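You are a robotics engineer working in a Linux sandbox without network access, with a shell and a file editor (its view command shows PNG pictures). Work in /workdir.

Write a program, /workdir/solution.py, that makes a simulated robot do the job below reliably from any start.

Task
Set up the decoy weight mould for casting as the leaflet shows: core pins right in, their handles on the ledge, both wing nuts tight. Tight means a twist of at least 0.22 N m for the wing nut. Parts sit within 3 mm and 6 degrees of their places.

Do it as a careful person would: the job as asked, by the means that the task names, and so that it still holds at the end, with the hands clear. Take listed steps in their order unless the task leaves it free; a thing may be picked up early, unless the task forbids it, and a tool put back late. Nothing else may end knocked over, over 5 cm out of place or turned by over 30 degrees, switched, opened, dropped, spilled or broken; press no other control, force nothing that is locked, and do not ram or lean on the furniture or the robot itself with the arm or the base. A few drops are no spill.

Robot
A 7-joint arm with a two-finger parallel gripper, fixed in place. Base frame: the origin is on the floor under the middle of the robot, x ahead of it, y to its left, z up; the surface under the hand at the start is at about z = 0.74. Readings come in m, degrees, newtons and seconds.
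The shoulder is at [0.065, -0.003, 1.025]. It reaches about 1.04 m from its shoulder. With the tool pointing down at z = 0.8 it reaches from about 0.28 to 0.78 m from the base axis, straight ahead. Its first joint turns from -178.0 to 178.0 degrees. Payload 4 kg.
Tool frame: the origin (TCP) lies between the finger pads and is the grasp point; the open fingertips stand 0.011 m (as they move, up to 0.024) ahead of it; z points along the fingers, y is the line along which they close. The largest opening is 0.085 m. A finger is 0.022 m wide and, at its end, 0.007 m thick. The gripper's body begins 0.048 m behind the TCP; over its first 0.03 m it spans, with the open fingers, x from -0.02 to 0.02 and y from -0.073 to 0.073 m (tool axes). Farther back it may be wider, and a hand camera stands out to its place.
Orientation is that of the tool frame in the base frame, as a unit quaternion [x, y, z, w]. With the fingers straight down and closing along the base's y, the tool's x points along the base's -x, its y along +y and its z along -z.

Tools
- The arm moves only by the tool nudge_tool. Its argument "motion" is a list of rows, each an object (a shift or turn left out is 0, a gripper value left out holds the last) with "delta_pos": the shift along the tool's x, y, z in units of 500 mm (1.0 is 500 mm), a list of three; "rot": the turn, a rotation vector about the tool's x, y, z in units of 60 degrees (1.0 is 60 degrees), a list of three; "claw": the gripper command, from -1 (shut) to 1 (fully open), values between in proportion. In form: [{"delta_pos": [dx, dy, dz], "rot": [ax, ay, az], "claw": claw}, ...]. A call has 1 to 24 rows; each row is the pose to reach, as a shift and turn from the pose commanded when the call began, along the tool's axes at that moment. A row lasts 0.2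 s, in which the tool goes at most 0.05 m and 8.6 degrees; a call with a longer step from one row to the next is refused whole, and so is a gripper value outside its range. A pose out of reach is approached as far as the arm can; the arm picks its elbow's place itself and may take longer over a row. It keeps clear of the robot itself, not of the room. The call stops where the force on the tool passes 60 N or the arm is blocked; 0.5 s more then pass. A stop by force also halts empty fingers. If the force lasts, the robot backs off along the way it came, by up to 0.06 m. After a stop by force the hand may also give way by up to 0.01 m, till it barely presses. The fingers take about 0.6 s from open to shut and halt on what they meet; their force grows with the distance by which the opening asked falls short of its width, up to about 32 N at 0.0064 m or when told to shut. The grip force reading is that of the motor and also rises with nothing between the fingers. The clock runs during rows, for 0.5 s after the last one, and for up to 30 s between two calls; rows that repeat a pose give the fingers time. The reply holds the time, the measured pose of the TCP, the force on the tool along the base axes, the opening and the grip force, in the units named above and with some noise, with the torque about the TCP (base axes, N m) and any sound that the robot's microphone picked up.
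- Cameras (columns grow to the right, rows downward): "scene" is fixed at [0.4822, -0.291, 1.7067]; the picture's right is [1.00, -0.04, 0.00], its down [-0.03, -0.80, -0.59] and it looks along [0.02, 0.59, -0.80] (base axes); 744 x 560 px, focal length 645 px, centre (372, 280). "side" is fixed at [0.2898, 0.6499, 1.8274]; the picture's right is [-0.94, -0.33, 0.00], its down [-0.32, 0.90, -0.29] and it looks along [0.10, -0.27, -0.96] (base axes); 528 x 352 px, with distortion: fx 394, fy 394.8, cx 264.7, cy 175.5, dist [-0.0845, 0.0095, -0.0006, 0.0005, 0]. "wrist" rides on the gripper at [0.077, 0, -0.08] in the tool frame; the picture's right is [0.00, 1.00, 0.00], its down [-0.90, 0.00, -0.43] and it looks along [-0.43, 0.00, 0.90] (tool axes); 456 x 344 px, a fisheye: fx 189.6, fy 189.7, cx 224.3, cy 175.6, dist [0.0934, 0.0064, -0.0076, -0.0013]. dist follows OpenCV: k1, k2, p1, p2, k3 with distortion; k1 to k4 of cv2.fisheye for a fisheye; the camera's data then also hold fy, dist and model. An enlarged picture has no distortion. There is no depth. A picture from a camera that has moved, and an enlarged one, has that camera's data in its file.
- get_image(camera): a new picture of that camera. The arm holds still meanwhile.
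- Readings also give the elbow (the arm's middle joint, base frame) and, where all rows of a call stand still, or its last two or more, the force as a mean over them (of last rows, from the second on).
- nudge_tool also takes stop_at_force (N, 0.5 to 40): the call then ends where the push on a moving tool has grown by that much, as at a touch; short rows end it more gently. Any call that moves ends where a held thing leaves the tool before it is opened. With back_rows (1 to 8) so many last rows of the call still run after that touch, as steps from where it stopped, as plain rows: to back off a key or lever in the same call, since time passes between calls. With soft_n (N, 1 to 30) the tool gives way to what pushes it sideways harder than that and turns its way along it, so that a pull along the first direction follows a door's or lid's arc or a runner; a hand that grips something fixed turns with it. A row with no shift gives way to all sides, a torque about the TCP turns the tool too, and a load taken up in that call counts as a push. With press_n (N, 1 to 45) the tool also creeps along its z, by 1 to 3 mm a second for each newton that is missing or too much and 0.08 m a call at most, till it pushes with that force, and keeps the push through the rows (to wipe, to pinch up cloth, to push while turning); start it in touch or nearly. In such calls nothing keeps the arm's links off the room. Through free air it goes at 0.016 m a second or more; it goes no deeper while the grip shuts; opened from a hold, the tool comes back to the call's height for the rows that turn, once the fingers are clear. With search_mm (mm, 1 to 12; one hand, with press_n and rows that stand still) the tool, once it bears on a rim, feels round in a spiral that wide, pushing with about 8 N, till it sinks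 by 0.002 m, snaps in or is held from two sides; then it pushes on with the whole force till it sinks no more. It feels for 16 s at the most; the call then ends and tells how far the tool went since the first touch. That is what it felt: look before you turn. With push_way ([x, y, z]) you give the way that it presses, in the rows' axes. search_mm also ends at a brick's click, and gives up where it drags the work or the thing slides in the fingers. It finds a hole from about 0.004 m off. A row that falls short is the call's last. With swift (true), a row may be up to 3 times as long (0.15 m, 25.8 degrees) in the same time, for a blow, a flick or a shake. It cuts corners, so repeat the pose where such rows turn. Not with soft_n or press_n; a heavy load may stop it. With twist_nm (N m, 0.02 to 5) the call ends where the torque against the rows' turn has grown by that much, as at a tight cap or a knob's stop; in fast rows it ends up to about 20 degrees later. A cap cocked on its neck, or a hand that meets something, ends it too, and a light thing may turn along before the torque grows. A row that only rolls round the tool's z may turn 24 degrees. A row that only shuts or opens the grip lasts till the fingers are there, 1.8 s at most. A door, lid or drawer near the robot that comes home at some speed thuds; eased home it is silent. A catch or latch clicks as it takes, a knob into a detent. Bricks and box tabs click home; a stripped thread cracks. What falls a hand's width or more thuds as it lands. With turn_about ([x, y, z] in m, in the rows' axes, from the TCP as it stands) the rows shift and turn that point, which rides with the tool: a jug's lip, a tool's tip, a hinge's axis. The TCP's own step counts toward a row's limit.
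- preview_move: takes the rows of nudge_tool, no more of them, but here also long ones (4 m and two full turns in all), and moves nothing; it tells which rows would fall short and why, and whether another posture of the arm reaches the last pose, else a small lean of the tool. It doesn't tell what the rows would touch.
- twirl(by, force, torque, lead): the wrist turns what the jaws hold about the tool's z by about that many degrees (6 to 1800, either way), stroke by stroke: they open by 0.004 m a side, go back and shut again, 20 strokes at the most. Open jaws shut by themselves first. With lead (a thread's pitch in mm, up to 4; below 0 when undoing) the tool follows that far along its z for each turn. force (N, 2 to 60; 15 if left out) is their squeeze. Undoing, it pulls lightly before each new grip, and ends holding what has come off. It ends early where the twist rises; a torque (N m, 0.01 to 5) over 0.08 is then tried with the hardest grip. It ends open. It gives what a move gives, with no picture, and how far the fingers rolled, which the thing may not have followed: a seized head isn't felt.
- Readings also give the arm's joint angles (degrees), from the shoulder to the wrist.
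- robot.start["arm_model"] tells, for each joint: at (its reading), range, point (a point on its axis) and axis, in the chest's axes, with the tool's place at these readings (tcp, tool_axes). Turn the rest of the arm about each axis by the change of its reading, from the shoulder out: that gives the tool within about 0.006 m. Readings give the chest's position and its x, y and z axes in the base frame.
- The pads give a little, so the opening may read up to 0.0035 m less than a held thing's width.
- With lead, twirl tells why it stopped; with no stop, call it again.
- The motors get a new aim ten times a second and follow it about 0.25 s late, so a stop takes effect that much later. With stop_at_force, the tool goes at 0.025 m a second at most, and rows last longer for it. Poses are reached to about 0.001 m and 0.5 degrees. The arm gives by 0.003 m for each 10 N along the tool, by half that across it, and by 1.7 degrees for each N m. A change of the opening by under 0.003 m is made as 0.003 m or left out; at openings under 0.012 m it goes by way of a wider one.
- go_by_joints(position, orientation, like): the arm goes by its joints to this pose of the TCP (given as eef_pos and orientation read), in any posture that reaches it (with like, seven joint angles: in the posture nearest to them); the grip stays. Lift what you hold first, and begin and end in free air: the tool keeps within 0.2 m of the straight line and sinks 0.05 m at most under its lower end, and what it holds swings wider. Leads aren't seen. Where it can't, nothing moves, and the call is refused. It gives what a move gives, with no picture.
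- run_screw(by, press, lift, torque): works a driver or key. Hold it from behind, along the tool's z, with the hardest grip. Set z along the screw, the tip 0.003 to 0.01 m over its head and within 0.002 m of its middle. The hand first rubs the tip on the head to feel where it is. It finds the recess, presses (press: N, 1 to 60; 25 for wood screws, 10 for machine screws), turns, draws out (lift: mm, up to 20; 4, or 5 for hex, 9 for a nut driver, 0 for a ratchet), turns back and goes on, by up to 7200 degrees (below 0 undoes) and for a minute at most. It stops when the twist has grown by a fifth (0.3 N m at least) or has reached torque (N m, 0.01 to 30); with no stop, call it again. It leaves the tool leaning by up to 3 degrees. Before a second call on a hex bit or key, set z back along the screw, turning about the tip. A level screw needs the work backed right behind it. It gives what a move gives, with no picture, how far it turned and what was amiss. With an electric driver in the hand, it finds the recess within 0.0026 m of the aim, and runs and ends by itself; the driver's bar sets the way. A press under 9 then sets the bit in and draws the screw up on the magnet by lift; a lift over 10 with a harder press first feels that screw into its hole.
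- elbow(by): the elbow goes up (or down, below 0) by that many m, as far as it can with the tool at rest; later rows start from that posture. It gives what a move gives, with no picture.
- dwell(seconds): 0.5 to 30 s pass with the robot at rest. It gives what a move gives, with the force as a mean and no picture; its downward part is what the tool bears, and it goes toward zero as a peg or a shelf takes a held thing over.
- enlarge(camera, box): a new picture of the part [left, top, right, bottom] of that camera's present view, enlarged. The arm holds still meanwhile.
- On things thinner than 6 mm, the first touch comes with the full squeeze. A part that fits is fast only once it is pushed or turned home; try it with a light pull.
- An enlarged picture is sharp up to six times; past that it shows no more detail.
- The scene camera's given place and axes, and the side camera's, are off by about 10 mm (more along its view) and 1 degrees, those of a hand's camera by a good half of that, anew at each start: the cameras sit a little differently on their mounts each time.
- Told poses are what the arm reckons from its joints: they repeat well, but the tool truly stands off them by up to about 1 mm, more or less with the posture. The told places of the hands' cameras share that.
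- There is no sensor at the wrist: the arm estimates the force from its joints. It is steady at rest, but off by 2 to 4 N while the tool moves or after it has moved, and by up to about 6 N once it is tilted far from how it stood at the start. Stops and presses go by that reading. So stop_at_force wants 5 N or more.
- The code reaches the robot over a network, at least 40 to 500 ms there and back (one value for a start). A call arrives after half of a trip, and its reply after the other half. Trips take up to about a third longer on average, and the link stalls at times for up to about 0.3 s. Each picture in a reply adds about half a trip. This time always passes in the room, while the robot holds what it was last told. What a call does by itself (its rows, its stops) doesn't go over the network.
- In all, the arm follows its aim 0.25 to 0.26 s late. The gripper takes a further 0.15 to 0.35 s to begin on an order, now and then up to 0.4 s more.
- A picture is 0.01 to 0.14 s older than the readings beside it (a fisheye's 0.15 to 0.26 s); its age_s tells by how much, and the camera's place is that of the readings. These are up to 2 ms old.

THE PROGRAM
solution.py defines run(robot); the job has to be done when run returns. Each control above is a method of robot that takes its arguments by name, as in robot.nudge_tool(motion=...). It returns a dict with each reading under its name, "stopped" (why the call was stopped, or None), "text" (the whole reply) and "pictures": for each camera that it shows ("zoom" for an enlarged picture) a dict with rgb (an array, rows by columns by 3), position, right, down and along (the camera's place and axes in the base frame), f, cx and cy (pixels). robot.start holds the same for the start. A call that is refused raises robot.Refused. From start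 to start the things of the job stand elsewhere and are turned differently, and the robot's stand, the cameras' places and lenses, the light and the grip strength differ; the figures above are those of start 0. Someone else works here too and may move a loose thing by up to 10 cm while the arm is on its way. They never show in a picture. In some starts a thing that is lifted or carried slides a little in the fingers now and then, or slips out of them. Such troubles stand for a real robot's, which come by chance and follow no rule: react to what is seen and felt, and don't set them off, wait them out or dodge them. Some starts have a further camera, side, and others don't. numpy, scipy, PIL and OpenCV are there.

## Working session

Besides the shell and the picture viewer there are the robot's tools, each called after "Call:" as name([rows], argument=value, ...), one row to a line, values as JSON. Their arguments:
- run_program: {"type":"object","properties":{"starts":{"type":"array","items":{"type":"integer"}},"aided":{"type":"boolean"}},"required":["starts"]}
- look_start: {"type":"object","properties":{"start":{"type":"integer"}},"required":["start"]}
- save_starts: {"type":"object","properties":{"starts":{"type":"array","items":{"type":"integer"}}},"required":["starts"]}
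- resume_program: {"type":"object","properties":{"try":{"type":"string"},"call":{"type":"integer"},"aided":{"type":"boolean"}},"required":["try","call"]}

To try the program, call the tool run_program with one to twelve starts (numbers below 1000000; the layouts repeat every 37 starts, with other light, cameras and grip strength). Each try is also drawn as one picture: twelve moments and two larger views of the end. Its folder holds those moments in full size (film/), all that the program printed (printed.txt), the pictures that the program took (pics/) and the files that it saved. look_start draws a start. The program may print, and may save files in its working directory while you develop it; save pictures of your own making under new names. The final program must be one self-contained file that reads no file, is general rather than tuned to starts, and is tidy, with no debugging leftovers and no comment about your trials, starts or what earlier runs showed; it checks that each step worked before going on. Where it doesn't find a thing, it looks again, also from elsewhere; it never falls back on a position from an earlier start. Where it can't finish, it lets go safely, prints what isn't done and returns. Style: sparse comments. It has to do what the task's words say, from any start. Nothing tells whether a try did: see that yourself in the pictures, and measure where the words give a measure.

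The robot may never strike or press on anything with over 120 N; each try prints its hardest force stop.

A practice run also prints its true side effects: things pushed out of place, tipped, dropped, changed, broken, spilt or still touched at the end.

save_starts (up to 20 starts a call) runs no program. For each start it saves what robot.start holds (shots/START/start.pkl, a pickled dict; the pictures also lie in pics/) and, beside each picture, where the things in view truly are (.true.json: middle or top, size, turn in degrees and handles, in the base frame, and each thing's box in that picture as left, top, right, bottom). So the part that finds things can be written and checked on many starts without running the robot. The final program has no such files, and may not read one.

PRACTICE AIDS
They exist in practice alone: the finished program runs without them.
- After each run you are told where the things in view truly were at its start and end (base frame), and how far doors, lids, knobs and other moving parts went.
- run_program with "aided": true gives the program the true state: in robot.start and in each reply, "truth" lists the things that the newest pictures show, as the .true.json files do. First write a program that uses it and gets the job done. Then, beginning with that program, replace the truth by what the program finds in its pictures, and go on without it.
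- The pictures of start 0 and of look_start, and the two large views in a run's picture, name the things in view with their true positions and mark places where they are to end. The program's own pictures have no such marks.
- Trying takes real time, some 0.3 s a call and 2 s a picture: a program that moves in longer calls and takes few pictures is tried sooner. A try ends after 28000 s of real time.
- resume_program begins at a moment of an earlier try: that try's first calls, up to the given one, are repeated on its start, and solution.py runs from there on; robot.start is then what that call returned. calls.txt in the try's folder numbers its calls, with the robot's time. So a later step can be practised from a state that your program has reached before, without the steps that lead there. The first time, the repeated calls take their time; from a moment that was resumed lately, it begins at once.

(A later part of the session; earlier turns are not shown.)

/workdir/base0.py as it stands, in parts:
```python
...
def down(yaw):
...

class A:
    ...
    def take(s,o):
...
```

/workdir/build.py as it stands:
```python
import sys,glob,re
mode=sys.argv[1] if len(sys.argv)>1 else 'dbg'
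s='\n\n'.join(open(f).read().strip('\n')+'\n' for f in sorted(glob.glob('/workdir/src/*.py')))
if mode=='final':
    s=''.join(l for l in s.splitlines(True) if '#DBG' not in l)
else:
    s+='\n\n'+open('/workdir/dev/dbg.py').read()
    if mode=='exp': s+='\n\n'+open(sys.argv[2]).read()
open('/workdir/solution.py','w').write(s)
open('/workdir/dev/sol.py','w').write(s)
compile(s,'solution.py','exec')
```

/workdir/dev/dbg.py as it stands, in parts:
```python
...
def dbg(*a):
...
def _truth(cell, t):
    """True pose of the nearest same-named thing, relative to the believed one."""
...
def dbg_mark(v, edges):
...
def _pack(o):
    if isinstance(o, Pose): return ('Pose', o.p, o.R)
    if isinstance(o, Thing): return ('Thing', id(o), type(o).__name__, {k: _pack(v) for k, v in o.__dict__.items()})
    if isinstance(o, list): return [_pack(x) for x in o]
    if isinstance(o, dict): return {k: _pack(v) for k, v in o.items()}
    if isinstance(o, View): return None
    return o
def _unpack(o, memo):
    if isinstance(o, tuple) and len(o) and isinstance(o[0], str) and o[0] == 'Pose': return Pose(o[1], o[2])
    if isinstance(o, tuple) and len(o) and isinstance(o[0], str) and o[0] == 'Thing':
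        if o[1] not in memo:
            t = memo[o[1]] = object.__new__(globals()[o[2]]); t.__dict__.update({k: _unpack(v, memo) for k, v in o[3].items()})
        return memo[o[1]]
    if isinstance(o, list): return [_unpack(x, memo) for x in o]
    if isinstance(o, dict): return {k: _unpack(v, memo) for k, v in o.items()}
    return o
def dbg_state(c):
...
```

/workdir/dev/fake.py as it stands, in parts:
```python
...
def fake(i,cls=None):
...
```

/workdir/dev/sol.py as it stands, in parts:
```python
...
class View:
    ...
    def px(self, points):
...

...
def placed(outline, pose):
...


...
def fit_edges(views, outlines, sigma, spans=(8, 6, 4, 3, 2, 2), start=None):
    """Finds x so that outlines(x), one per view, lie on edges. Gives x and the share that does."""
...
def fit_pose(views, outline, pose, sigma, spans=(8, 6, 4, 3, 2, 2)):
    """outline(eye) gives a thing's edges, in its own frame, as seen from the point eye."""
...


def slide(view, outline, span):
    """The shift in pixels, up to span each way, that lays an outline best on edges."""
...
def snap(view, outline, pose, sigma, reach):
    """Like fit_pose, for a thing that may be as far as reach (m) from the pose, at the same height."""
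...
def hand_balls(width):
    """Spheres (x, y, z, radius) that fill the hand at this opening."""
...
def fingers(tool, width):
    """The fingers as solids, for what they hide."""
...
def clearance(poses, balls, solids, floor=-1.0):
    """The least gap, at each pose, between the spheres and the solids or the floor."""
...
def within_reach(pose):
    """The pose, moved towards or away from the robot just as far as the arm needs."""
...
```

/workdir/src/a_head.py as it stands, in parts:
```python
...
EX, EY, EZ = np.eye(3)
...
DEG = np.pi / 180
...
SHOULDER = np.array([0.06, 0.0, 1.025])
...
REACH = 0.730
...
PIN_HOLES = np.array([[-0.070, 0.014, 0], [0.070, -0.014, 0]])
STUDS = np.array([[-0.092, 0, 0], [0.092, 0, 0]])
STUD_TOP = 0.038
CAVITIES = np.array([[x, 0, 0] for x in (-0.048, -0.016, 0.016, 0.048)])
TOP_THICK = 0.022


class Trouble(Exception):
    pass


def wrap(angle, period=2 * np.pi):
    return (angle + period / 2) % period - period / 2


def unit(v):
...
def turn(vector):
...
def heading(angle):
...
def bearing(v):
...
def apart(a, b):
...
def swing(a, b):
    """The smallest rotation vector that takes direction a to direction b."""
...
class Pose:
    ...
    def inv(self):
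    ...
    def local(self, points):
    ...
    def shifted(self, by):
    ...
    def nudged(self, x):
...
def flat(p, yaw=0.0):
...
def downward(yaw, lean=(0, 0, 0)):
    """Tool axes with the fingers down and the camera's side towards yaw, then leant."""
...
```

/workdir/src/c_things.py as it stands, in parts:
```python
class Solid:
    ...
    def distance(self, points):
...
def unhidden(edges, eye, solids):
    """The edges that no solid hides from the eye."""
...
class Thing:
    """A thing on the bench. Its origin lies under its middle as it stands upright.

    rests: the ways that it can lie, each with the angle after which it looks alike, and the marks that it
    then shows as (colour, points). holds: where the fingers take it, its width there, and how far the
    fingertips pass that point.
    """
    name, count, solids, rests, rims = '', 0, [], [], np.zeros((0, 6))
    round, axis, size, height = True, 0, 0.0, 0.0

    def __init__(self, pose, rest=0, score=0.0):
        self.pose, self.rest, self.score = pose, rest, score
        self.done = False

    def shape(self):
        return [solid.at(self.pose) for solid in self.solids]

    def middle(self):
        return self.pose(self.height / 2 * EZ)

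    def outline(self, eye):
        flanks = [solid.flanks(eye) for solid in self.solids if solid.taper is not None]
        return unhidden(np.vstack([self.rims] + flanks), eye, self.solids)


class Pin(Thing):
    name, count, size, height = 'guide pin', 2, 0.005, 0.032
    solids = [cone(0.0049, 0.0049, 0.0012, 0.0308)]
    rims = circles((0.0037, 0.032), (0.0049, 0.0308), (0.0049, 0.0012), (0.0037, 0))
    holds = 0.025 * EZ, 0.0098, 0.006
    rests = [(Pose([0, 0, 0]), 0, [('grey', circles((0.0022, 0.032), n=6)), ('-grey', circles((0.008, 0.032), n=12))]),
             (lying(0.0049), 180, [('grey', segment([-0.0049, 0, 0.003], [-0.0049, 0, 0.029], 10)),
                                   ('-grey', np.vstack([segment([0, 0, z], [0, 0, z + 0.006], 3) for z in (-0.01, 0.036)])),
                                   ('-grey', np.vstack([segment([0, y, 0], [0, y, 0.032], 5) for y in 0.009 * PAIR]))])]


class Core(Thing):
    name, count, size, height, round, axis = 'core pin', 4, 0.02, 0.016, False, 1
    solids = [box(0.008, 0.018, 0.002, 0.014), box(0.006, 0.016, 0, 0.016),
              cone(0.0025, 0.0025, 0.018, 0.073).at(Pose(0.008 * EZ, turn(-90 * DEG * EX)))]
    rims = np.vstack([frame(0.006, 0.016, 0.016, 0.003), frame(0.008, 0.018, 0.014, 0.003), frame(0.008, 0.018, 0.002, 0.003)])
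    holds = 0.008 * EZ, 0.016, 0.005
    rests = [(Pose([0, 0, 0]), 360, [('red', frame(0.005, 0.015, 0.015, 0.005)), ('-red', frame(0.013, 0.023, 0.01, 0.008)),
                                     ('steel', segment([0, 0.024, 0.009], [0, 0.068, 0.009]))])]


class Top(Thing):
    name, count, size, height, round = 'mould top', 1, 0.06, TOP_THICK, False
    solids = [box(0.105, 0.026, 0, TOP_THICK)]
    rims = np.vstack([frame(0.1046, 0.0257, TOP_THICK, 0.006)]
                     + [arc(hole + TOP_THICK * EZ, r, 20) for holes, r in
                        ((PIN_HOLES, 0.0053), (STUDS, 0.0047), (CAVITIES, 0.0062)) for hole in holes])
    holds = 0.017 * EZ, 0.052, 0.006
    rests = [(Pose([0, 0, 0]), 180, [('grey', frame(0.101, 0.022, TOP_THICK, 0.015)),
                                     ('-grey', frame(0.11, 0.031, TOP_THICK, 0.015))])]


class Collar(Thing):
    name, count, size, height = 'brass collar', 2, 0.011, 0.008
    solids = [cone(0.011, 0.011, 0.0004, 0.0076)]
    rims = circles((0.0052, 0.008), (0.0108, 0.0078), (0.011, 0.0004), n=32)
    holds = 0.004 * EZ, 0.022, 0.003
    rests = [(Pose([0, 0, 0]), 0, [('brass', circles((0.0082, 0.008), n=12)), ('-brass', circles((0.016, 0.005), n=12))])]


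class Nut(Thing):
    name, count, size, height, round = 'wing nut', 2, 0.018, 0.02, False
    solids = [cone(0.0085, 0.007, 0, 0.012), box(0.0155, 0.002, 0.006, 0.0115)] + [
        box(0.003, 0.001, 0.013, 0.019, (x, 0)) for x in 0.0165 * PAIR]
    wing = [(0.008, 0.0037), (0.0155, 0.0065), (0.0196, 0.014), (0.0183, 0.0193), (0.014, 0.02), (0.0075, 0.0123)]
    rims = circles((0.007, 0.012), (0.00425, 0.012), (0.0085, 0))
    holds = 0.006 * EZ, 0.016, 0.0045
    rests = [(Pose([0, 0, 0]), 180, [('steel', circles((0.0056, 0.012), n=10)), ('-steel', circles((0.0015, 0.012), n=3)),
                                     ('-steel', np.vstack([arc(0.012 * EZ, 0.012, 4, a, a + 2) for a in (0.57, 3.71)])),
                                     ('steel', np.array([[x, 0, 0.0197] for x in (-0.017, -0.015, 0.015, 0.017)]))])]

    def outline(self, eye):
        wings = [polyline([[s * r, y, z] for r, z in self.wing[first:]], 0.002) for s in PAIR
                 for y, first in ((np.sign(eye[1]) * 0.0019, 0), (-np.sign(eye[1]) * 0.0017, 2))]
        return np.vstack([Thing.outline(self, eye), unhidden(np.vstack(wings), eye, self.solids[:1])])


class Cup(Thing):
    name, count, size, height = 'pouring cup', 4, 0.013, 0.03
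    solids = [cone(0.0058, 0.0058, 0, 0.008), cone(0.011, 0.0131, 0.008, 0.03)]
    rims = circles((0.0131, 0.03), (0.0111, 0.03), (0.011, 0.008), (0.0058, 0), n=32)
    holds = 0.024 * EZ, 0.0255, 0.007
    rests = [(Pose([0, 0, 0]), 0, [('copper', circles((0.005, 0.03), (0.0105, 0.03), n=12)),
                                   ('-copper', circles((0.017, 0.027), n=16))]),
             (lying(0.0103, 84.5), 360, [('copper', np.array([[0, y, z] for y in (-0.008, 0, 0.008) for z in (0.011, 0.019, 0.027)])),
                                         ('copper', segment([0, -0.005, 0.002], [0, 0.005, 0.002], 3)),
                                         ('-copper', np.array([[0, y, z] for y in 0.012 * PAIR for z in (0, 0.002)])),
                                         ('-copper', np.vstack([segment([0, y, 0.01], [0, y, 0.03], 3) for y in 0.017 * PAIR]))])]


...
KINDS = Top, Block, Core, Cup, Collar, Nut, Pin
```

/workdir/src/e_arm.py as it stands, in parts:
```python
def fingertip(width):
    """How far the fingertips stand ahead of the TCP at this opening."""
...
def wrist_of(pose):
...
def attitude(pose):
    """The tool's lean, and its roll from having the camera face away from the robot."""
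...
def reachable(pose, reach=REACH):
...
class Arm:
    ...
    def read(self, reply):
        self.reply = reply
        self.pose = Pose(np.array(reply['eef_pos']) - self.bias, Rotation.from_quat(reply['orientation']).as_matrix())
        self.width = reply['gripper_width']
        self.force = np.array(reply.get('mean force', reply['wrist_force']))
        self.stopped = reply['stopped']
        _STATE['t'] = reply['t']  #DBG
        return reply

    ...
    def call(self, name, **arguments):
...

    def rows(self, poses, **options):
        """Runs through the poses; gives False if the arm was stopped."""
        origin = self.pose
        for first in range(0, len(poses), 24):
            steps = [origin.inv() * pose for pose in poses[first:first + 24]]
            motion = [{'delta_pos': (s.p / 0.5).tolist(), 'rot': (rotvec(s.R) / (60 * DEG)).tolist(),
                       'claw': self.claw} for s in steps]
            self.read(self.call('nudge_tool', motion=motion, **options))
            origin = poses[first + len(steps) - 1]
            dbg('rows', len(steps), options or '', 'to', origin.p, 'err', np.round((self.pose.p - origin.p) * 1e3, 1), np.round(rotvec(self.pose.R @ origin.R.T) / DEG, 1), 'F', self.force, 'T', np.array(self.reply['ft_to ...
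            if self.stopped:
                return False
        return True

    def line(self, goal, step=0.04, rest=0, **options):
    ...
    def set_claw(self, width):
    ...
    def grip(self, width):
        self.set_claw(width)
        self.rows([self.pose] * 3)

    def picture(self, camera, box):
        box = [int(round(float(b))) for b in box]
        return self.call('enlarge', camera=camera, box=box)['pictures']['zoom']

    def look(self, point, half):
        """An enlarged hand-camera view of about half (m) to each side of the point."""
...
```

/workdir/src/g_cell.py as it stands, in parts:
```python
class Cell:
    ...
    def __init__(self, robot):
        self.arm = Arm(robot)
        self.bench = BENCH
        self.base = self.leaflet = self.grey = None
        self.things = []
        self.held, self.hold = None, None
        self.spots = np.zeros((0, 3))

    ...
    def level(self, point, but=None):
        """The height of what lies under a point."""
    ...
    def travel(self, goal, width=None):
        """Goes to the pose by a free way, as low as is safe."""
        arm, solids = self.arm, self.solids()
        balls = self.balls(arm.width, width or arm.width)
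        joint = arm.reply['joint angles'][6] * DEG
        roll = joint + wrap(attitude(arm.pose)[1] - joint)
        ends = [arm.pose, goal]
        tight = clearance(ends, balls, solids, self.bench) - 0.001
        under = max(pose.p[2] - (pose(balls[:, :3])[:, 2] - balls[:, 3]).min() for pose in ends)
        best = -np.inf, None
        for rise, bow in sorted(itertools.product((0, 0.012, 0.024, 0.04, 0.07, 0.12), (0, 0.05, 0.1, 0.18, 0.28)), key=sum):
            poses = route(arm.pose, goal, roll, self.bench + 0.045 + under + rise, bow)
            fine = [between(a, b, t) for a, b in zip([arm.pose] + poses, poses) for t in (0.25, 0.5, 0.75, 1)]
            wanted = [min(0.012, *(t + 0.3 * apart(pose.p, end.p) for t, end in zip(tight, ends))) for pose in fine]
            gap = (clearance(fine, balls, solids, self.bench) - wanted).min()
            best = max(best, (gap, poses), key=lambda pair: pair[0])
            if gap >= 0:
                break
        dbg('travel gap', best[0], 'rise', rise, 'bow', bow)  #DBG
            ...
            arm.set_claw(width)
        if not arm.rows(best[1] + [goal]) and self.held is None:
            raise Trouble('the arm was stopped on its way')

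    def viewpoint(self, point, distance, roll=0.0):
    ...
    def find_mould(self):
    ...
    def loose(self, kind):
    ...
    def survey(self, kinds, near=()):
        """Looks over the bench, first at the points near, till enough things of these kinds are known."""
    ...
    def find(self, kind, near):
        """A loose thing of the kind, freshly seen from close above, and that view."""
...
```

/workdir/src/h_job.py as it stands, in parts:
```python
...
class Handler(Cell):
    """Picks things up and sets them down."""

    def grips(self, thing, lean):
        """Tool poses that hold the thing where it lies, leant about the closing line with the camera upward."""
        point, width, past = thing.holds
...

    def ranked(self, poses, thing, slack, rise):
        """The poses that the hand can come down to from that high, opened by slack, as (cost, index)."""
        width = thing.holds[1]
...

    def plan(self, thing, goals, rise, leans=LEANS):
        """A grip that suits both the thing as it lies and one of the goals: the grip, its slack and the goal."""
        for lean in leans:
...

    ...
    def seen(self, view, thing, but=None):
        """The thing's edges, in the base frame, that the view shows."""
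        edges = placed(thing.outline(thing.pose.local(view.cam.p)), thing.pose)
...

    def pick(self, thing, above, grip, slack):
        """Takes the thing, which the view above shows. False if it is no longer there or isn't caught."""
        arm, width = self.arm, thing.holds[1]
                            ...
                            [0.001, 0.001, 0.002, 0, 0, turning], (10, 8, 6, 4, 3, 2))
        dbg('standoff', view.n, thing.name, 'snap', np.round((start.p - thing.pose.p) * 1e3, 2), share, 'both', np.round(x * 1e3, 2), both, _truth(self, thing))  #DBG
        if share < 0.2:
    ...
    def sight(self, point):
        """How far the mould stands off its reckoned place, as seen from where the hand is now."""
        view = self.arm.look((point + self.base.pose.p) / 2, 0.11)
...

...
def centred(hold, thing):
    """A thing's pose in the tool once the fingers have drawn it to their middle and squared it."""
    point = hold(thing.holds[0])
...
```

```bash
cd /workdir && cp -r src /tmp/src_bak1 && python3 - <<'EOF'
import re
def sub(f,a,b,n=1):
    s=open(f).read(); assert a in s,(f,a); open(f,'w').write(s.replace(a,b,n))
sub('src/a_head.py','''class Trouble(Exception):
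    pass
''','''class Trouble(Exception):
    pass


class Slipped(Trouble):
    pass
''')
sub('src/a_head.py','TOP_THICK = 0.022\n','TOP_THICK = 0.022\nPITCH = 0.00125\n')
f='src/c_things.py'
sub(f,'''    fingertips pass that point.
    """''','''    fingertips pass that point. places: where its kind goes on the mould, turned by any multiple of spin;
    entry: how far above its place it first meets the mould.
    """''')
sub(f,'''    round, axis, size, height = True, 0, 0.0, 0.0
''','''    round, axis, size, height, roll = True, 0, 0.0, 0.0, 0.0
''')
sub(f,'''    holds = 0.025 * EZ, 0.0098, 0.006
''','''    holds = 0.025 * EZ, 0.0098, 0.006
    places, spin, entry = PIN_HOLES - 0.016 * EZ, 15, 0.016
''')
sub(f,'''    holds = 0.008 * EZ, 0.016, 0.005
''','''    holds = 0.008 * EZ, 0.016, 0.005
    places, spin, entry = CAVITIES + [0, -0.0447, -0.008], 360, 0.008
''')
sub(f,'''    holds = 0.017 * EZ, 0.052, 0.006
''','''    holds = 0.017 * EZ, 0.052, 0.006
    places, spin, entry = np.zeros((1, 3)), 180, STUD_TOP
''')
sub(f,'''    holds = 0.004 * EZ, 0.022, 0.003
''','''    holds = 0.004 * EZ, 0.022, 0.003
    places, spin, entry = STUDS + TOP_THICK * EZ, 15, STUD_TOP - TOP_THICK
''')
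sub(f,'''    holds = 0.006 * EZ, 0.016, 0.0045
''','''    holds = 0.006 * EZ, 0.016, 0.0045
    places, spin, entry, roll = STUDS + 0.03 * EZ, 15, STUD_TOP - 0.03, 80 * DEG
''')
sub(f,'''    holds = 0.024 * EZ, 0.0255, 0.007
''','''    holds = 0.024 * EZ, 0.0255, 0.007
    places, spin, entry = CAVITIES + 0.014 * EZ, 15, 0.008
''')
f='src/e_arm.py'
sub(f,'''        self.stopped = reply['stopped']
''','''        self.twist = reply['ft_torque'][2]
        self.stopped = reply['stopped']
''')
sub(f,'''    def rows(self, poses, **options):
        """Runs through the poses; gives False if the arm was stopped."""
        origin = self.pose
''','''    def rows(self, poses, origin=None, **options):
        """Runs through the poses; False if it was stopped. origin: the commanded pose, if a load holds the arm off it."""
        origin = origin or self.pose
''')
sub(f,'''        self.rows([self.pose] * 3)
''','''        self.rows([self.pose] * 3)

    def rise(self, by, step=0.01, **options):
        return self.line(self.pose.shifted(by * EZ), step, **options)
''')
f='src/g_cell.py'
sub(f,'''        if not arm.rows(best[1] + [goal]) and self.held is None:
            raise Trouble('the arm was stopped on its way')
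''','''        arrived = arm.rows(best[1] + [goal])
        self.keep()
        if not arrived:
            raise Trouble('the arm was stopped on its way')

    def keep(self):
        if self.held is not None and self.arm.width < self.squeezed - 0.003:
            raise Slipped(f'a {self.held.name} slipped out of the fingers')
''')
sub(f,'''        self.held, self.hold = None, None
''','''        self.held, self.hold, self.squeezed = None, None, 0.0
''')
EOF
cat > src/h_hand.py <<'EOF'
LEANS = np.array([0, 4, -4, 8, -8, 13, -13, 18, -18, 24, -22, 30, 37, 44, 52]) * DEG


def centred(hold, thing):
    """A thing's pose in the tool once the fingers have drawn it to their middle and squared it."""
    point = hold(thing.holds[0])
    if thing.round:
        axis = hold.R[:, 2]
        R = turn(swing(axis, unit(axis * [1, 0, 1]))) @ hold.R
    else:
        across = hold.R[:, 1 - thing.axis]
        R = turn(swing(across, np.sign(across[1]) * EY)) @ hold.R
    return Pose(point * [1, 0, 1] - R @ thing.holds[0], R)


class Handler(Cell):
    """Picks things up and sets them down."""

    def grips(self, thing, lean):
        """Tool poses that hold the thing where it lies, leant about the closing line with the camera upward."""
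        point, width, past = thing.holds
        point, upright = thing.pose(point), abs(thing.pose.R[2, 2]) > 0.8
        if thing.round and upright:
            yaws = np.arange(0, 360, 15) * DEG
        else:
            yaws = bearing(thing.pose.R[:, thing.axis if upright else 2]) + np.array([0, np.pi])
        side = -0.0066 * np.clip(lean / (25 * DEG), -1, 1) * upright
        low = max(point[2] - past, self.level(point, thing) + 0.001)
        anchor = np.array([*point[:2], low + (0.011 - abs(side)) * abs(np.sin(lean))])
        axes = [downward(yaw) @ turn(lean * EY) for yaw in yaws]
        return [Pose(anchor - R @ [side, 0, fingertip(width)], R) for R in axes]

    def ranked(self, poses, thing, slack, rise, roll=0.0):
        """The poses that the hand can come down to from that high, opened by slack, as (cost, index)."""
        width = thing.holds[1]
        usable = [i for i, pose in enumerate(poses) if abs(attitude(pose)[1]) < 155 * DEG
                  and all(reachable(pose.shifted(z * EZ), REACH - 0.004) for z in (0, rise))]
        if not usable:
            return []
        balls, solids = np.vstack([hand_balls(width), hand_balls(width + slack)]), self.solids(thing)
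        gaps = np.min([clearance([poses[i].shifted(z * EZ) for i in usable], balls, solids, self.bench - 0.006)
                       for z in np.linspace(0, rise, 4)], 0)
        lowest = clearance([poses[i] for i in usable], balls[balls[:, 3] > 0.01], [], self.bench)
        return sorted((0.002 / gap + 0.2 * (attitude(poses[i])[1] - roll) ** 2, i)
                      for i, gap in zip(usable, np.minimum(gaps, lowest - 0.004)) if gap > 0.0005)

    def plan(self, thing, goals, rise, leans=LEANS, roll=0.0):
        """A grip that suits both the thing as it lies and one of the goals: the grip, its slack and the goal."""
        for lean in leans:
            grips = self.grips(thing, lean)
            for slack in (0.018, 0.011, 0.006):
                options = []
                for cost, i in self.ranked(grips, thing, slack, 0.04)[:1 if len(grips) > 2 else 2]:
                    inside = thing.pose.inv() * grips[i]
                    places = self.ranked([goal * inside for goal in goals], thing, 0.005, rise, roll)
                    options += [(cost + more, i, j) for more, j in places[:1]]
                if options:
                    cost, i, j = min(options)
                    dbg('plan', thing.name, 'lean', lean / DEG, 'slack', slack, 'cost', cost)  #DBG
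                    return grips[i], slack, goals[j]
        return None

    def bare_spots(self, thing, avoid=()):
        """A few bare spots of the bench, best first, clear of the points to avoid."""
        here = thing.middle()
        gaps = clearance([Pose(p) for p in self.spots], np.array([[0, 0, 0.01, 0]]), self.solids(thing))
        costs = [apart(p, here) + apart(p, self.base.pose.p) - 4 * min(gap, 0.09) + abs(apart(p, SHOULDER) - 0.55)
                 for p, gap in zip(self.spots, gaps)]
        spots = []
        for p in self.spots[np.argsort(costs)]:
            if all(apart(p, q) > 0.08 for q in spots) and all(apart(p, q) > 0.15 for q in avoid):
                spots.append(p)
        return spots[:6]

    def resting_places(self, thing, spot, rest):
        out = bearing(spot - SHOULDER) - thing.axis * np.pi / 2
        yaws = (-70, 70, -35, 35) if rest else range(0, 360, 15) if thing.round or thing.rest else (0, -40, 40, -80, 80, 180)
        goals = [flat(spot, out + yaw * DEG) * thing.rests[rest][0] for yaw in yaws]
        balls = np.vstack([solid.balls() for solid in thing.solids])
        return [goal for goal, gap in zip(goals, clearance(goals, balls, self.solids(thing))) if gap > 0.015]

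    def shift(self, thing, above, avoid=()):
        """Brings the thing to a bare spot, upright if it can, where it is easier to take. False if there is no way."""
        for rest in (0, 1)[:1 + bool(thing.rest)]:
            for spot in self.bare_spots(thing, avoid):
                goals = self.resting_places(thing, spot, rest)
                plan = self.plan(thing, goals, 0.03) if goals else None
                if plan is not None:
                    if self.pick(thing, above, *plan[:2]):
                        self.set_down(plan[2])
                        thing.rest = rest
                    return True
        return False

    def set_down(self, goal):
        tool = goal * self.hold.inv()
        self.travel(tool.shifted(0.025 * EZ))
        self.arm.line(tool.shifted(-0.002 * EZ), 0.003, stop_at_force=6)
        self.let_go()

    def put_back(self):
        """Sets the held thing down on a bare spot, tilted as it hangs."""
        thing = self.held
        thing.pose = self.arm.pose * self.hold
        balls = np.vstack([solid.balls() for solid in thing.solids])
        for spot in self.bare_spots(thing):
            goals = [flat(spot, yaw * DEG) * Pose([0, 0, 0], thing.pose.R) for yaw in range(0, 360, 15)]
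            goals = [goal.shifted(-clearance([goal], balls, [], self.bench) * EZ) for goal in goals]
            goals = [goal for goal, gap in zip(goals, clearance(goals, balls, self.solids())) if gap > 0.015]
            for _, i in self.ranked([goal * self.hold.inv() for goal in goals], thing, 0.005, 0.03):
                return self.set_down(goals[i])
        self.arm.rise(-0.15, 0.004, stop_at_force=6)
        self.let_go()

    def seen(self, view, thing):
        """The thing's edges, in the base frame, that the view shows."""
        edges = placed(thing.outline(thing.pose.local(view.cam.p)), thing.pose)
        edges = edges[view.inside(view.px(edges[:, :3]), 3)]
        cover = fingers(view.tool, self.arm.width) + self.solids(thing)
        if self.held not in (None, thing):
            cover += self.held.shape()
        return unhidden(edges, view.cam.p, cover)

    def close_in(self, thing, above, pose, width):
        """Goes to the pose and fixes the thing's place from there and the view above. False if it has been moved."""
        self.travel(pose, width)
        view = self.arm.look(thing.middle(), max(0.035, 1.9 * thing.size))
        shapes = [placed(self.seen(v, thing), thing.pose.inv()) for v in (above, view)]
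        turning = 0.03 if thing.rests[thing.rest][1] else 0
        start, share = snap(view, lambda eye: shapes[1], thing.pose, [0.001, 0.001, 0, 0, 0, turning], 0.004)
        x, both = fit_edges([above, view], lambda x: [placed(s, thing.pose.nudged(x)) for s in shapes],
                            [0.001, 0.001, 0.002, 0, 0, turning], (10, 8, 6, 4, 3, 2))
        dbg('standoff', view.n, thing.name, 'snap', np.round((start.p - thing.pose.p) * 1e3, 2), share, 'both', np.round(x * 1e3, 2), both, _truth(self, thing))  #DBG
        if share > 0.2:
            thing.pose = thing.pose.nudged(x)
        return share > 0.2

    def pick(self, thing, above, grip, slack):
        """Takes the thing, which the view above shows. False if it is no longer there or isn't caught."""
        arm, width = self.arm, thing.holds[1]
        inside = thing.pose.inv() * grip
        if not self.close_in(thing, above, grip.shifted(0.04 * EZ), max(width + slack, 0.045)):
            return False
        grip = thing.pose * inside
        arm.set_claw(width + slack)
        arm.line(grip.shifted(0.022 * EZ), rest=1)
        if arm.line(grip, 0.006, rest=1, stop_at_force=8):
            self.hold = centred(arm.pose.inv() * thing.pose, thing)
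            arm.grip(0)
            dbg('gripped', arm.width, 'off', np.round(grip.local(arm.pose.p) * 1e3, 2))  #DBG
            if width - 0.0045 < arm.width < width + 0.002:
                self.held, self.squeezed = thing, arm.width
                arm.rise(0.04)
                self.keep()
                return True
            arm.grip(width + slack)
        arm.line(grip.shifted(0.04 * EZ), 0.02)
        return False

    def in_hand(self):
        """Looks how the held thing sits, and takes over a slide. False if it can't be made out."""
        arm, thing = self.arm, self.held
        thing.pose = arm.pose * self.hold
        view = arm.look(thing.middle(), max(0.028, 1.9 * thing.size))
        pivot = Pose(self.hold(thing.holds[0]))
        edges = placed(self.seen(view, thing), (view.tool * pivot).inv())
        x, share = fit_edges([view], lambda x: [placed(edges, view.tool * pivot.nudged(x))],
                             [0.002, 0.0005, 0.002, 0.01, 0.06, 0.01], (12, 10, 8, 6, 4, 3, 2))
        dbg('in hand', view.n, thing.name, np.round(x[:3] * 1e3, 2), np.round(x[3:] / DEG, 1), share, _truth(self, thing))  #DBG
        dbg_mark(view, placed(edges, view.tool * pivot.nudged(x)))  #DBG
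        if np.linalg.norm(x[:3]) > 0.0016 or abs(x[4]) * max(thing.size, 0.015) > 0.001:
            self.hold = pivot.nudged(x * [1, 0, 1, 0, 1, 0]) * pivot.inv() * self.hold
        thing.pose = arm.pose * self.hold
        return share > 0.3

    def let_go(self):
        arm, thing = self.arm, self.held
        thing.pose, self.held = arm.pose * self.hold, None
        arm.grip(thing.holds[1] + 0.005)
        arm.rise(0.04)

    def draw_nearer(self, top, above):
        """Hooks the far side of the top with the open fingers and slides it towards the robot.

        Gives the thing that is in the way, if any.
        """
        side = np.sign(top.pose.R[:, 1] @ (top.pose.p - SHOULDER))
        start, lean = flat(top.pose.p, bearing(side * top.pose.R[:, 1])), 38 * DEG
        R = downward(0) @ turn(lean * EY)
        hook = Pose([0.026 + 0.018 * np.tan(lean), 0, 0.004] - R @ [-0.011, 0, fingertip(0.08)], R)
        body = np.vstack([top.solids[0].at(start.inv() * top.pose).balls(), np.c_[hook(hand_balls(0.08)[:, :3]), hand_balls(0.08)[:, 3]]])

        def awkward(pose):
            grips = [(tilt, grip) for tilt in LEANS[LEANS >= 0] for grip in self.grips(Top(pose * start.inv() * top.pose), tilt)]
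            return min(tilt + 30 * max(np.linalg.norm(wrist_of(grip) - SHOULDER) - 0.7, 0) for tilt, grip in grips)

        options = []
        for curve in (0, 4, -4, 8, -8):
            path = list(itertools.accumulate([start] + [flat([-0.01, 0, 0], 0.01 * curve)] * 22, Pose.__mul__))
            gaps = {thing: clearance(path, body, thing.shape()) for thing in self.things if thing is not top}
            for n in range(2, len(path), 2):
                blocker = min(gaps, key=lambda thing: gaps[thing][1:n + 1].min())
                blocked = gaps[blocker][1:n + 1].min() < 0.008
                if not reachable(path[n] * hook) or blocked and (blocker.done or isinstance(blocker, Block)):
                    break
                options.append((awkward(path[n]) + 0.02 * n + blocked, path[:n + 1], blocker if blocked else None))
        if not options:
            raise Trouble('the mould top is out of reach')
        cost, path, blocker = min(options, key=lambda option: option[0])
        dbg('draw', cost, len(path), bearing(start.local(path[-1].R[:, 0] + start.p)) / DEG, blocker and blocker.name)  #DBG
        if blocker is not None:
            return blocker, [pose.p for pose in path]
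        before, behind = top.pose, start * hook.shifted(0.012 * EX)
        if self.close_in(top, above, behind.shifted(0.05 * EZ), 0.08):
            fix = top.pose * before.inv()
            self.arm.line(fix * behind, 0.006, stop_at_force=8)
            self.arm.rows([fix * pose * hook for pose in path], stop_at_force=25)
            top.pose = self.arm.pose * hook.inv() * start.inv() * before
            self.arm.line(self.arm.pose.shifted(0.006 * path[-1].R[:, 0]))
            self.arm.rise(0.05, 0.02)
        return None, []
EOF
rm src/h_job.py
cat > src/i_job.py <<'EOF'
def leant(pose, pivot):
    """The pose, leant about the pivot towards the robot as little as the arm needs."""
    axis = np.cross(heading(bearing(pivot - SHOULDER)), EZ)
    options = [Pose(pivot, turn(lean * DEG * axis)) * pose.shifted(-pivot) for lean in np.arange(0, 12, 0.25)]
    return next((option for option in options if reachable(option, REACH - 0.003)), options[-1])


class Job(Handler):
    """The leaflet's steps."""

    def __init__(self, robot):
        super().__init__(robot)
        self.steps = [(kind, i) for kind in (Pin, Core, Top, Collar, Nut, Cup) for i in range(kind.count)]
        self.fitted = {}

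    def fetch(self, kind, goals, near):
        """Takes a thing of the kind in such a way that it can be brought to one of the goals; gives that goal."""
        leans = np.array([0, 4, 8]) * DEG if kind is Nut else LEANS
        for attempt in range(10):
            thing, view = self.find(kind, near)
            near = thing.middle()
            plan = self.plan(thing, goals, kind.entry + 0.008, leans, kind.roll)
            if plan is not None:
                if self.pick(thing, view, *plan[:2]):
                    return plan[2]
                continue
            blocker, way = None, [near]
            if kind is Top and apart(near, SHOULDER) > 0.7:
                blocker, way = self.draw_nearer(thing, view)
            elif not self.shift(thing, view):
                others = [t for t in self.things if not t.done and t is not thing and not isinstance(t, Block)]
                blocker = min(others, key=lambda t: min(s.distance(near) for s in t.shape()), default=None)
            if blocker is not None:
                self.shift(*self.find(type(blocker), blocker.middle()), way)
            near = thing.middle()
        raise Trouble(f'a {kind.name} could not be taken')

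    def sight(self, point):
        """How far the mould stands off its reckoned place, as seen from where the hand is now."""
        view = self.arm.look((point + self.base.pose.p) / 2, 0.11)
        edges = np.vstack([self.seen(view, thing) for thing in self.things if thing.done and thing is not self.leaflet])
        here = Pose(point)
        edges = placed(edges, here.inv())
        x, share = fit_edges([view], lambda x: [placed(edges, here.nudged(x))], [0.001] * 3 + [0.002] * 3, (5, 4, 3, 2, 2))
        dbg('sight', view.n, np.round(x * 1e3, 2), share)  #DBG
        dbg_mark(view, placed(edges, here.nudged(x)))  #DBG
        return x[:3]

    def aim(self, goal):
        """Brings the held thing just over its place; gives the tool's pose with the thing home."""
        arm, entry = self.arm, self.held.entry
        if not self.in_hand():
            raise Trouble(f'a {self.held.name} sits askew in the fingers')
        tool = goal.shifted(self.sight(goal.p)) * self.hold.inv()
        if not self.ranked([tool], self.held, 0.0, entry + 0.003):
            raise Trouble(f'a {self.held.name} slid too far in the fingers')
        arm.line(tool.shifted((entry + 0.003) * EZ), 0.002, rest=1)
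        self.keep()
        return tool

    def insert(self, goal):
        """Lowers the held thing into its place, feeling for it if need be, and lets go."""
        arm, thing = self.arm, self.held
        for search in (0, 3, 5):
            tool = self.aim(goal)
            arm.line(tool.shifted(-0.001 * EZ), 0.002, stop_at_force=7)
            self.keep()
            gap = (arm.pose.p - tool.p)[2]
            dbg('down', np.round(goal.local((arm.pose * self.hold).p) * 1e3, 2), gap)  #DBG
            if gap > 0.0015 and search:
                arm.rows([arm.pose] * 4, press_n=8, search_mm=search, push_way=(-arm.pose.R[2]).tolist())
            if gap > 0.0015 and (search or gap < thing.entry - 0.003):
                arm.rise(-(arm.pose.p - tool.p)[2] - 0.007, 0.002, stop_at_force=18)
            self.keep()
            if (arm.pose.p - tool.p)[2] < 0.0025:
                return self.let_go()
            arm.line(tool.shifted((thing.entry + 0.007) * EZ), 0.005)
            self.keep()
        raise Trouble(f'a {thing.name} would not go in')

    def start_thread(self, goal):
        """Sets the held nut on its stud and turns it till it holds against a light pull; gives the stud's place."""
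        arm = self.arm
        for attempt in range(3):
            tool = self.aim(goal)
            stud = (tool * self.hold).p
            arm.line(tool, 0.002, stop_at_force=6)
            self.keep()
            dbg('on stud', np.round(goal.local((arm.pose * self.hold).p) * 1e3, 2))  #DBG
            start, pivot = arm.pose, stud + Nut.entry * EZ
            angles = np.arange(0, min(attitude(start)[1] + 95 * DEG, np.pi), 7.5 * DEG)
            arm.rows([leant(flat(pivot, -a) * start.shifted(-pivot), pivot) for a in angles],
                     press_n=6 + 3 * attempt, push_way=(-start.R[2]).tolist())
            low = arm.pose.p[2]
            arm.rise(0.006, 0.001, stop_at_force=12)
            self.keep()
            dbg('pull', arm.pose.p[2] - low, 'sank', start.p[2] - low)  #DBG
            if arm.pose.p[2] - low < 0.002:
                return stud
            arm.rise(0.005)
            arm.line(tool.shifted((Nut.entry + 0.007) * EZ))
            self.keep()
        raise Trouble('a wing nut would not take the thread')

    def tighten(self, stud):
        """Runs the nut down by half turns, then twists it on in small steps till the torque shows that it is tight."""
        arm, nut = self.arm, self.held
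        self.held, nut.pose = None, Pose(stud)
        out, high, idle = bearing(stud - SHOULDER), Nut.entry, []
        point, width, past = nut.holds
        upright = Pose(stud + (point[2] - past + fingertip(width)) * EZ, downward(out))
        home = leant(upright.shifted(high * EZ), stud + (high + 0.003) * EZ).shifted(-high * EZ)

        def at(roll):
            return Pose(home.p + high * EZ, home.R @ turn(-roll * EZ))

        def sweep(end, step):
            roll = bearing(home.R.T @ arm.pose.R[:, 0] * [1, -1, 0])
            return [at(a) for a in np.linspace(roll, end, int(abs(end - roll) / step) + 2)]

        wings = bearing(arm.pose.R[:, 0]) - out
        aim = None
        for stroke in range(26):
            arm.grip(0.054)
            if aim is None:
                arm.line(sweep(0, 1)[0], 0.003)
            first = 20 * DEG + (wings - 20 * DEG) % (np.pi - 1e-6)
            first = min(first, first - np.pi * (first > 140 * DEG))
            arm.rows(sweep(first, 15 * DEG), aim)
            if np.linalg.norm(arm.pose.p - at(first).p) > 0.0008:
                arm.line(at(first), rest=1)
            aim = arm.pose
            arm.grip(0)
            if not 0.01 < arm.width < 0.024:
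                raise Trouble('a wing nut is not on its stud')
            poses = sweep(-np.pi / 2, 10 * DEG)
            free = arm.rows(poses, aim, twist_nm=0.4)
            wings = bearing(arm.pose.R[:, 0]) - out
            high = max(high - PITCH * wrap(first - wings - np.pi + 0.5) / (2 * np.pi) - PITCH * (np.pi - 0.5) / (2 * np.pi), 0.0)
            if free:
                aim = poses[-1]
                idle.append(arm.twist)
                continue
            aim, firm = None, 0
            for step in range(7):
                arm.rows([arm.pose * flat([0, 0, 0], a * DEG) for a in (1, 2, 2, 2)])
                firm = firm + 1 if arm.twist - np.median(idle or [0.2]) > 0.32 else 0
                dbg('twist', arm.twist, np.median(idle or [0.2]), 'high', high, 'stroke', stroke)  #DBG
                if firm == 2:
                    nut.pose = flat(stud, bearing(arm.pose.R[:, 0]))
                    arm.grip(0.045)
                    arm.rise(0.04)
                    return
            wings = bearing(arm.pose.R[:, 0]) - out
        raise Trouble('a wing nut would not get tight')

    def confirm(self, thing, goal):
        """Whether a picture, from where the hand is or from above, shows the thing at the goal."""
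        half = max(0.035, 1.9 * thing.size)
        turns = (0, 12, -12, 24, 36) if isinstance(thing, Nut) else (0,)
        for again in (False, True):
            view = self.view(goal(thing.height * EZ), max(0.17, 1.6 * half), half) if again else self.arm.look(goal.p, half)
            for angle in turns if view else ():
                thing.pose = start = goal * flat([0, 0, 0], angle * DEG)
                edges = placed(self.seen(view, thing), start.inv())
                sigma = [0.001, 0.001, 0.0005, 0, 0, 0 if thing.round else 0.05]
                pose, share = fit_pose([view], lambda eye: edges, start, sigma, (14, 10, 8, 6, 4, 3, 2))
                dbg('confirm', view.n, thing.name, angle, np.round(goal.local(pose.p) * 1e3, 2), share, _truth(self, thing))  #DBG
                if share > 0.35 and np.linalg.norm(pose.p - goal.p) < 0.0025:
                    thing.pose = start
                    return True
        return False

    def fit(self, kind, index, near):
        goals = [self.base.pose * flat(kind.places[index], a * DEG) for a in range(0, 360, kind.spin)]
        goal = self.fetch(kind, goals, goals[0].p if near is None else near)
        thing = self.held
        self.travel((goal * self.hold.inv()).shifted((kind.entry + 0.007) * EZ))
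        dbg_state(self)  #DBG
        if kind is Nut:
            self.tighten(self.start_thread(goal))
            goal = Pose(goal.p, thing.pose.R)
        else:
            self.insert(goal)
        if not self.confirm(thing, goal):
            raise Trouble(f'a {kind.name} is not seen in its place')
        thing.done = True
        self.fitted[kind, index] = thing

    def recover(self, trouble):
        """Frees the hand after a mishap; gives the place where the thing concerned may lie."""
        arm, thing = self.arm, self.held
        if thing is None:
            arm.rise(0.04)
            return None
        if arm.width > 0.002:
            try:
                arm.rise(0.02)
                self.put_back()
                return thing.middle()
            except Slipped:
                pass
        thing.pose, self.held = flat([*arm.pose.p[:2], self.bench]), None
        arm.read(arm.call('dwell', seconds=2))
        return thing.middle()

    def finish(self):
        if self.base is None:
            self.find_mould()
            self.survey([kind for kind in KINDS if kind is not Block])
        for step in self.steps:
            near = None
            for attempt in range(8):
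                if step in self.fitted:
                    break
                dbg_state(self)  #DBG
                try:
                    self.fit(*step, near)
                except Trouble as trouble:
                    dbg('TROUBLE', trouble)  #DBG
                    dbg_state(self)  #DBG
                    if attempt == 7:
                        raise
                    near = self.recover(trouble)

    def withdraw(self):
        if self.held is not None:
            self.recover(None)
        self.arm.grip(max(self.arm.width, 0.03))
        self.arm.line(within_reach(self.arm.pose.shifted(0.12 * EZ)), 0.03)


def run(robot):
    job = Job(robot)
    try:
        job.finish()
        print('The mould is set up.')
    except (Trouble, robot.Refused) as trouble:
        left = [kind.name for kind, i in job.steps if (kind, i) not in job.fitted]
        print(f'Stopped, as {trouble}. Not fitted: {", ".join(left)}.')
    job.withdraw()
EOF
python3 build.py && cat >> dev/dbg.py <<'EOF'
EOF
python3 - <<'EOF'
s=open('/workdir/dev/dbg.py').read()
s=s.replace("    if isinstance(o, list): return [_pack(x) for x in o]\n    if isinstance(o, dict): return {k: _pack(v) for k, v in o.items()}","    if isinstance(o, type): return ('Kind', o.__name__)\n    if isinstance(o, tuple): return ('Tuple', tuple(_pack(x) for x in o))\n    if isinstance(o, list): return [_pack(x) for x in o]\n    if isinstance(o, dict): return {_pack(k): _pack(v) for k, v in o.items()}")
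s=s.replace("    if isinstance(o, list): return [_unpack(x, memo) for x in o]\n    if isinstance(o, dict): return {k: _unpack(v, memo) for k, v in o.items()}","    if isinstance(o, tuple) and len(o) and isinstance(o[0], str) and o[0] == 'Kind': return globals()[o[1]]\n    if isinstance(o, tuple) and len(o) and isinstance(o[0], str) and o[0] == 'Tuple': return tuple(_unpack(x, memo) for x in o[1])\n    if isinstance(o, list): return [_unpack(x, memo) for x in o]\n    if isinstance(o, dict): return {_unpack(k, memo): _unpack(v, memo) for k, v in o.items()}")
open('/workdir/dev/dbg.py','w').write(s)
EOF
python3 build.py
cat > dev/t_plan.py <<'EOF'
from fake import *
import time
for i in range(20):
    c=fake(i,Job); out=[]; t0=time.time()
    for kind in (Pin,Core,Top,Collar,Nut,Cup):
        for j in range(kind.count):
            goals=[c.base.pose*flat(kind.places[j],a*DEG) for a in range(0,360,kind.spin)]
            L=c.loose(kind)
            if not L: out.append('?'); t=kind(goals[0]); t.done=True; c.things.append(t); continue
            t=min(L,key=lambda t:apart(t.middle(),goals[0].p))
            p=c.plan(t,goals,kind.entry+.008,np.array([0,4,8])*DEG if kind is Nut else LEANS,kind.roll)
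            if p is None: out.append(kind.__name__+':NONE(r%.2f)'%apart(t.middle(),SHOULDER)); t.pose=goals[0]
            else:
                l=(t.pose.inv()*p[0]).R[2,0]; out.append('%d%s'%(round(np.arcsin(l)/DEG),{.018:'',.011:'s',.006:'ss'}[p[1]])); t.pose=p[2]
            t.done=True
        out.append('|')
    print(i,' '.join(out),'%.1fs'%(time.time()-t0))
EOF
cd dev && python3 t_plan.py
```

```text
0 0 0 | 0 Core:NONE(r0.49) Core:NONE(r0.56) 0 | Top:NONE(r0.79) | 0 0 | 0 0 | 0 0 18 8 | 1.1s
1 0 0 | 0 0 0 0 | 30 | 0 18 | 0 0 | 0 0 0 18 | 0.7s
2 0 0 | 0 0 0 -22 | 13 | 0 0 | 0 0 | 0 0 0 0 | 0.7s
3 0 0 | 0 0 0 0 | 24 | 0 0 | 0 0 | 0 0 13 0 | 0.6s
4 0 0 | 0 0 0 0 | 24 | 0 0 | 0 4 | 0 4 0 0 | 0.6s
5 0 0 | 0 0 0 0 | 0 | 0 0 | 0 0 | 0 0 0 0 | 0.7s
6 0 0 | 0 0 0 0 | 0 | 8 8 | 0 0 | 0 0 0 0 | 0.7s
7 0 0 | 0 0 -13 0 | Top:NONE(r0.76) | 0 0 | 0 0 | 0 4 0 0 | 0.8s
8 0 0 | 0 0 0 0 | Top:NONE(r0.91) | 8 0 | 0 0 | 0 0 0 0 | 0.7s
9 0 4 | 0 0 0 0 | 37 | 24 8 | 0 8 | 13 0 0 4 | 1.1s
10 0 0 | 0 0 0 0 | 0 | 0 0 | 0 0 | 0 0 0 0 | 0.7s
11 0 0 | -18 0 0 0 | 18 | 0 0 | 0 0 | 0 0 0 0 | 0.8s
12 0 0 | 0 0 0 0 | 18 | 18 0 | 0 0 | 13 0 13 4 | 0.7s
13 0 0 | 0 0 0 0 | Top:NONE(r0.90) | 0 0 | 0 0 | 0 0 0 8 | 0.6s
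14 0 0 | 0 0 0 0 | Top:NONE(r0.80) | 0 4 | 0 0 | 0 0 0 13 | 0.6s
15 0 0 | 0 0 0 0 | Top:NONE(r0.83) | 0 0 | 0 4 | 0 0 0 0 | 0.7s
16 4 0 | 0 0 0 0 | 0 | 0 8 | 0 0 | 0 0 0 4 | 0.7s
17 0 0 | Core:NONE(r0.54) 0 0 Core:NONE(r0.53) | 8 | 0 0 | 0 0 | 0 0 0 0 | 1.0s
18 0 0 | 0 0 0 0 | 4 | 0 0 | 0 0 | 0 0 0 0 | 0.7s
19 0 0 | 0 0 0 0 | 30 | 0 0 | 0 0 | 0 0 0 0 | 0.7s
```

```bash
cd /workdir && python3 - <<'EOF'
s=open('src/i_job.py').read()
a=s.index("        def at(roll):"); b=s.index("    def confirm(")
s=s[:a]+'''        def at(roll):
            return Pose(home.p + high * EZ, home.R @ turn(-roll * EZ))

        def rolled():
            return -bearing(home.R.T @ arm.pose.R[:, 0])

        def sweep(end, step):
            return [at(roll) for roll in np.linspace(rolled(), end, int(abs(end - rolled()) / step) + 2)]

        aim = None
        for stroke in range(30):
            first = wrap(rolled() - 30 * DEG, np.pi) + 30 * DEG
            arm.grip(0.054)
            if aim is None:
                arm.line(at(rolled()), 0.003)
            arm.rows(sweep(first, 15 * DEG), aim)
            if np.linalg.norm(arm.pose.p - at(first).p) > 0.0008:
                arm.line(at(first), rest=1)
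            aim = arm.pose
            arm.grip(0)
            if arm.width < 0.008:
                raise Trouble('a wing nut is not on its stud')
            poses = sweep(-np.pi / 2, 10 * DEG)
            free = arm.rows(poses, aim, twist_nm=0.4)
            aim = poses[-1] if free else None
            high = max(high - PITCH * (first - rolled()) / (2 * np.pi), 0.0)
            if free:
                idle.append(arm.twist)
            elif self.pinch_up(np.median(idle or [0.2])):
                dbg('tight', 'high', high, 'stroke', stroke)  #DBG
                nut.pose = flat(stud, bearing(arm.pose.R[:, 0]))
                arm.grip(0.045)
                arm.rise(0.04)
                return
        raise Trouble('a wing nut would not get tight')

    def pinch_up(self, idle):
        """Twists on in small steps; True once the torque stays well over the least asked for."""
        arm, firm = self.arm, 0
        for step in range(7):
            arm.rows([arm.pose * flat([0, 0, 0], a * DEG) for a in (1, 2, 2, 2)])
            firm = firm + 1 if arm.twist - idle > TIGHT + 0.1 else 0
            dbg('twist', arm.twist, idle)  #DBG
            if firm == 2:
                return True
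        return False

'''+s[b:]
s=s.replace('"""Runs the nut down by half turns, then twists it on in small steps till the torque shows that it is tight."""','"""Runs the nut down by half turns till the torque shows that it is tight."""')
open('src/i_job.py','w').write(s)
s=open('src/a_head.py').read()
s=s.replace('PITCH = 0.00125\n','PITCH, TIGHT = 0.00125, 0.22\n')
open('src/a_head.py','w').write(s)
EOF
python3 build.py
```

```text
(no output)
```

Call:
run_program(starts=[5,8], aided=true)

```text
start 5: the program ran to its end; ended at 1134 s after 661 calls; force stops 0; side effects: none; picture: runs/016_start5/film.png
truly, at the start (base frame, m): guide pin middle [0.315, 0.512, 0.76], turned -45.0 degrees; guide pin middle [0.373, 0.381, 0.756], turned -4.0 degrees; core pin middle [0.18, 0.447, 0.748], turned 144.0 degrees; pouring cup middle [0.138, 0.538, 0.755], turned -96.0 degrees; core pin middle [0.177, 0.377, 0.748], turned -44.0 degrees; pouring cup middle [0.616, 0.351, 0.755], turned -166.0 degrees; core pin middle [0.253, 0.328, 0.748], turned -42.0 degrees; pouring cup middle [0.33, 0.653, 0.755], turned 22.0 degrees; core pin middle [0.36, 0.167, 0.748], turned -126.0 degrees; pouring cup middle [0.316, 0.433, 0.755], turned -72.0 degrees; mould top middle [0.723, 0.036, 0.751], turned 152.0 degrees; brass collar middle [0.557, 0.088, 0.744], turned 22.0 degrees; brass collar middle [0.513, 0.143, 0.744], turned 16.0 degrees; wing nut middle [0.477, 0.025, 0.75], turned -122.0 degrees; wing nut middle [0.686, -0.085, 0.75], turned 174.0 degrees; pin block middle [0.366, 0.492, 0.746], turned -45.0 degrees
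truly, at the end (base frame, m): guide pin middle [0.577, 0.223, 0.766], turned -75.0 degrees; guide pin middle [0.498, 0.342, 0.766], turned -14.0 degrees; core pin middle [0.557, 0.234, 0.766], turned -44.0 degrees; pouring cup middle [0.571, 0.249, 0.794], turned 160.0 degrees; core pin middle [0.534, 0.258, 0.766], turned -45.0 degrees; pouring cup middle [0.503, 0.317, 0.794], turned 144.0 degrees; core pin middle [0.513, 0.282, 0.766], turned -46.0 degrees; pouring cup middle [0.548, 0.272, 0.794], turned -83.0 degrees; core pin middle [0.491, 0.304, 0.766], turned -44.0 degrees; pouring cup middle [0.526, 0.295, 0.794], turned -145.0 degrees; mould top middle [0.537, 0.284, 0.777], turned 135.0 degrees; brass collar middle [0.72, 0.052, 0.744], turned 148.0 degrees; brass collar middle [0.472, 0.348, 0.792], turned 50.0 degrees; wing nut middle [0.472, 0.348, 0.806], turned -175.0 degrees; wing nut middle [0.602, 0.218, 0.806], turned -70.0 degrees; decoy weight mould leaflet middle [0.679, 0.483, 0.873], turned -44.0 degrees
The mould is set up.

start 8: the program ran to its end; ended at 303 s after 158 calls; force stops 0; side effects: none; picture: runs/016_start8/film.png
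truly, at the start (base frame, m): guide pin middle [0.369, 0.521, 0.76], turned -65.0 degrees; guide pin middle [0.662, 0.328, 0.756], turned -177.0 degrees; core pin middle [0.279, 0.412, 0.748], turned 97.0 degrees; pouring cup middle [0.506, 0.168, 0.755], turned -47.0 degrees; core pin middle [0.32, 0.339, 0.748], turned -56.0 degrees; pouring cup middle [0.511, 0.437, 0.751], turned -63.0 degrees; core pin middle [0.352, 0.298, 0.748], turned -42.0 degrees; pouring cup middle [0.417, 0.205, 0.755], turned 119.0 degrees; core pin middle [0.392, 0.266, 0.748], turned -42.0 degrees; pouring cup middle [0.621, 0.438, 0.755], turned -161.0 degrees; mould top middle [0.964, 0.046, 0.751], turned -91.0 degrees; brass collar middle [0.764, 0.066, 0.744], turned 146.0 degrees; brass collar middle [0.761, 0.293, 0.744], turned 22.0 degrees; wing nut middle [0.742, 0.014, 0.75], turned -120.0 degrees; wing nut middle [0.751, -0.136, 0.75], turned -52.0 degrees
truly, at the end (base frame, m): guide pin middle [0.683, 0.188, 0.766], turned -109.0 degrees; guide pin middle [0.604, 0.307, 0.766], turned -177.0 degrees; core pin middle [0.665, 0.202, 0.766], turned -45.0 degrees; pouring cup middle [0.506, 0.168, 0.755], turned -47.0 degrees; core pin middle [0.643, 0.225, 0.766], turned -45.0 degrees; pouring cup middle [0.511, 0.437, 0.751], turned -63.0 degrees; core pin middle [0.619, 0.247, 0.766], turned -46.0 degrees; pouring cup middle [0.417, 0.205, 0.755], turned 119.0 degrees; core pin middle [0.597, 0.27, 0.766], turned -46.0 degrees; pouring cup middle [0.621, 0.438, 0.755], turned -161.0 degrees; mould top middle [0.964, 0.046, 0.751], turned -91.0 degrees; brass collar middle [0.764, 0.066, 0.744], turned 146.0 degrees; brass collar middle [0.761, 0.293, 0.744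], turned 22.0 degrees; wing nut middle [0.742, 0.014, 0.75], turned -120.0 degrees; wing nut middle [0.751, -0.136, 0.75], turned -52.0 degrees; decoy weight mould leaflet middle [0.855, 0.451, 0.873], turned -49.0 degrees
Stopped, as the mould top is out of reach. Not fitted: mould top, brass collar, brass collar, wing nut, wing nut, pouring cup, pouring cup, pouring cup, pouring cup.
```

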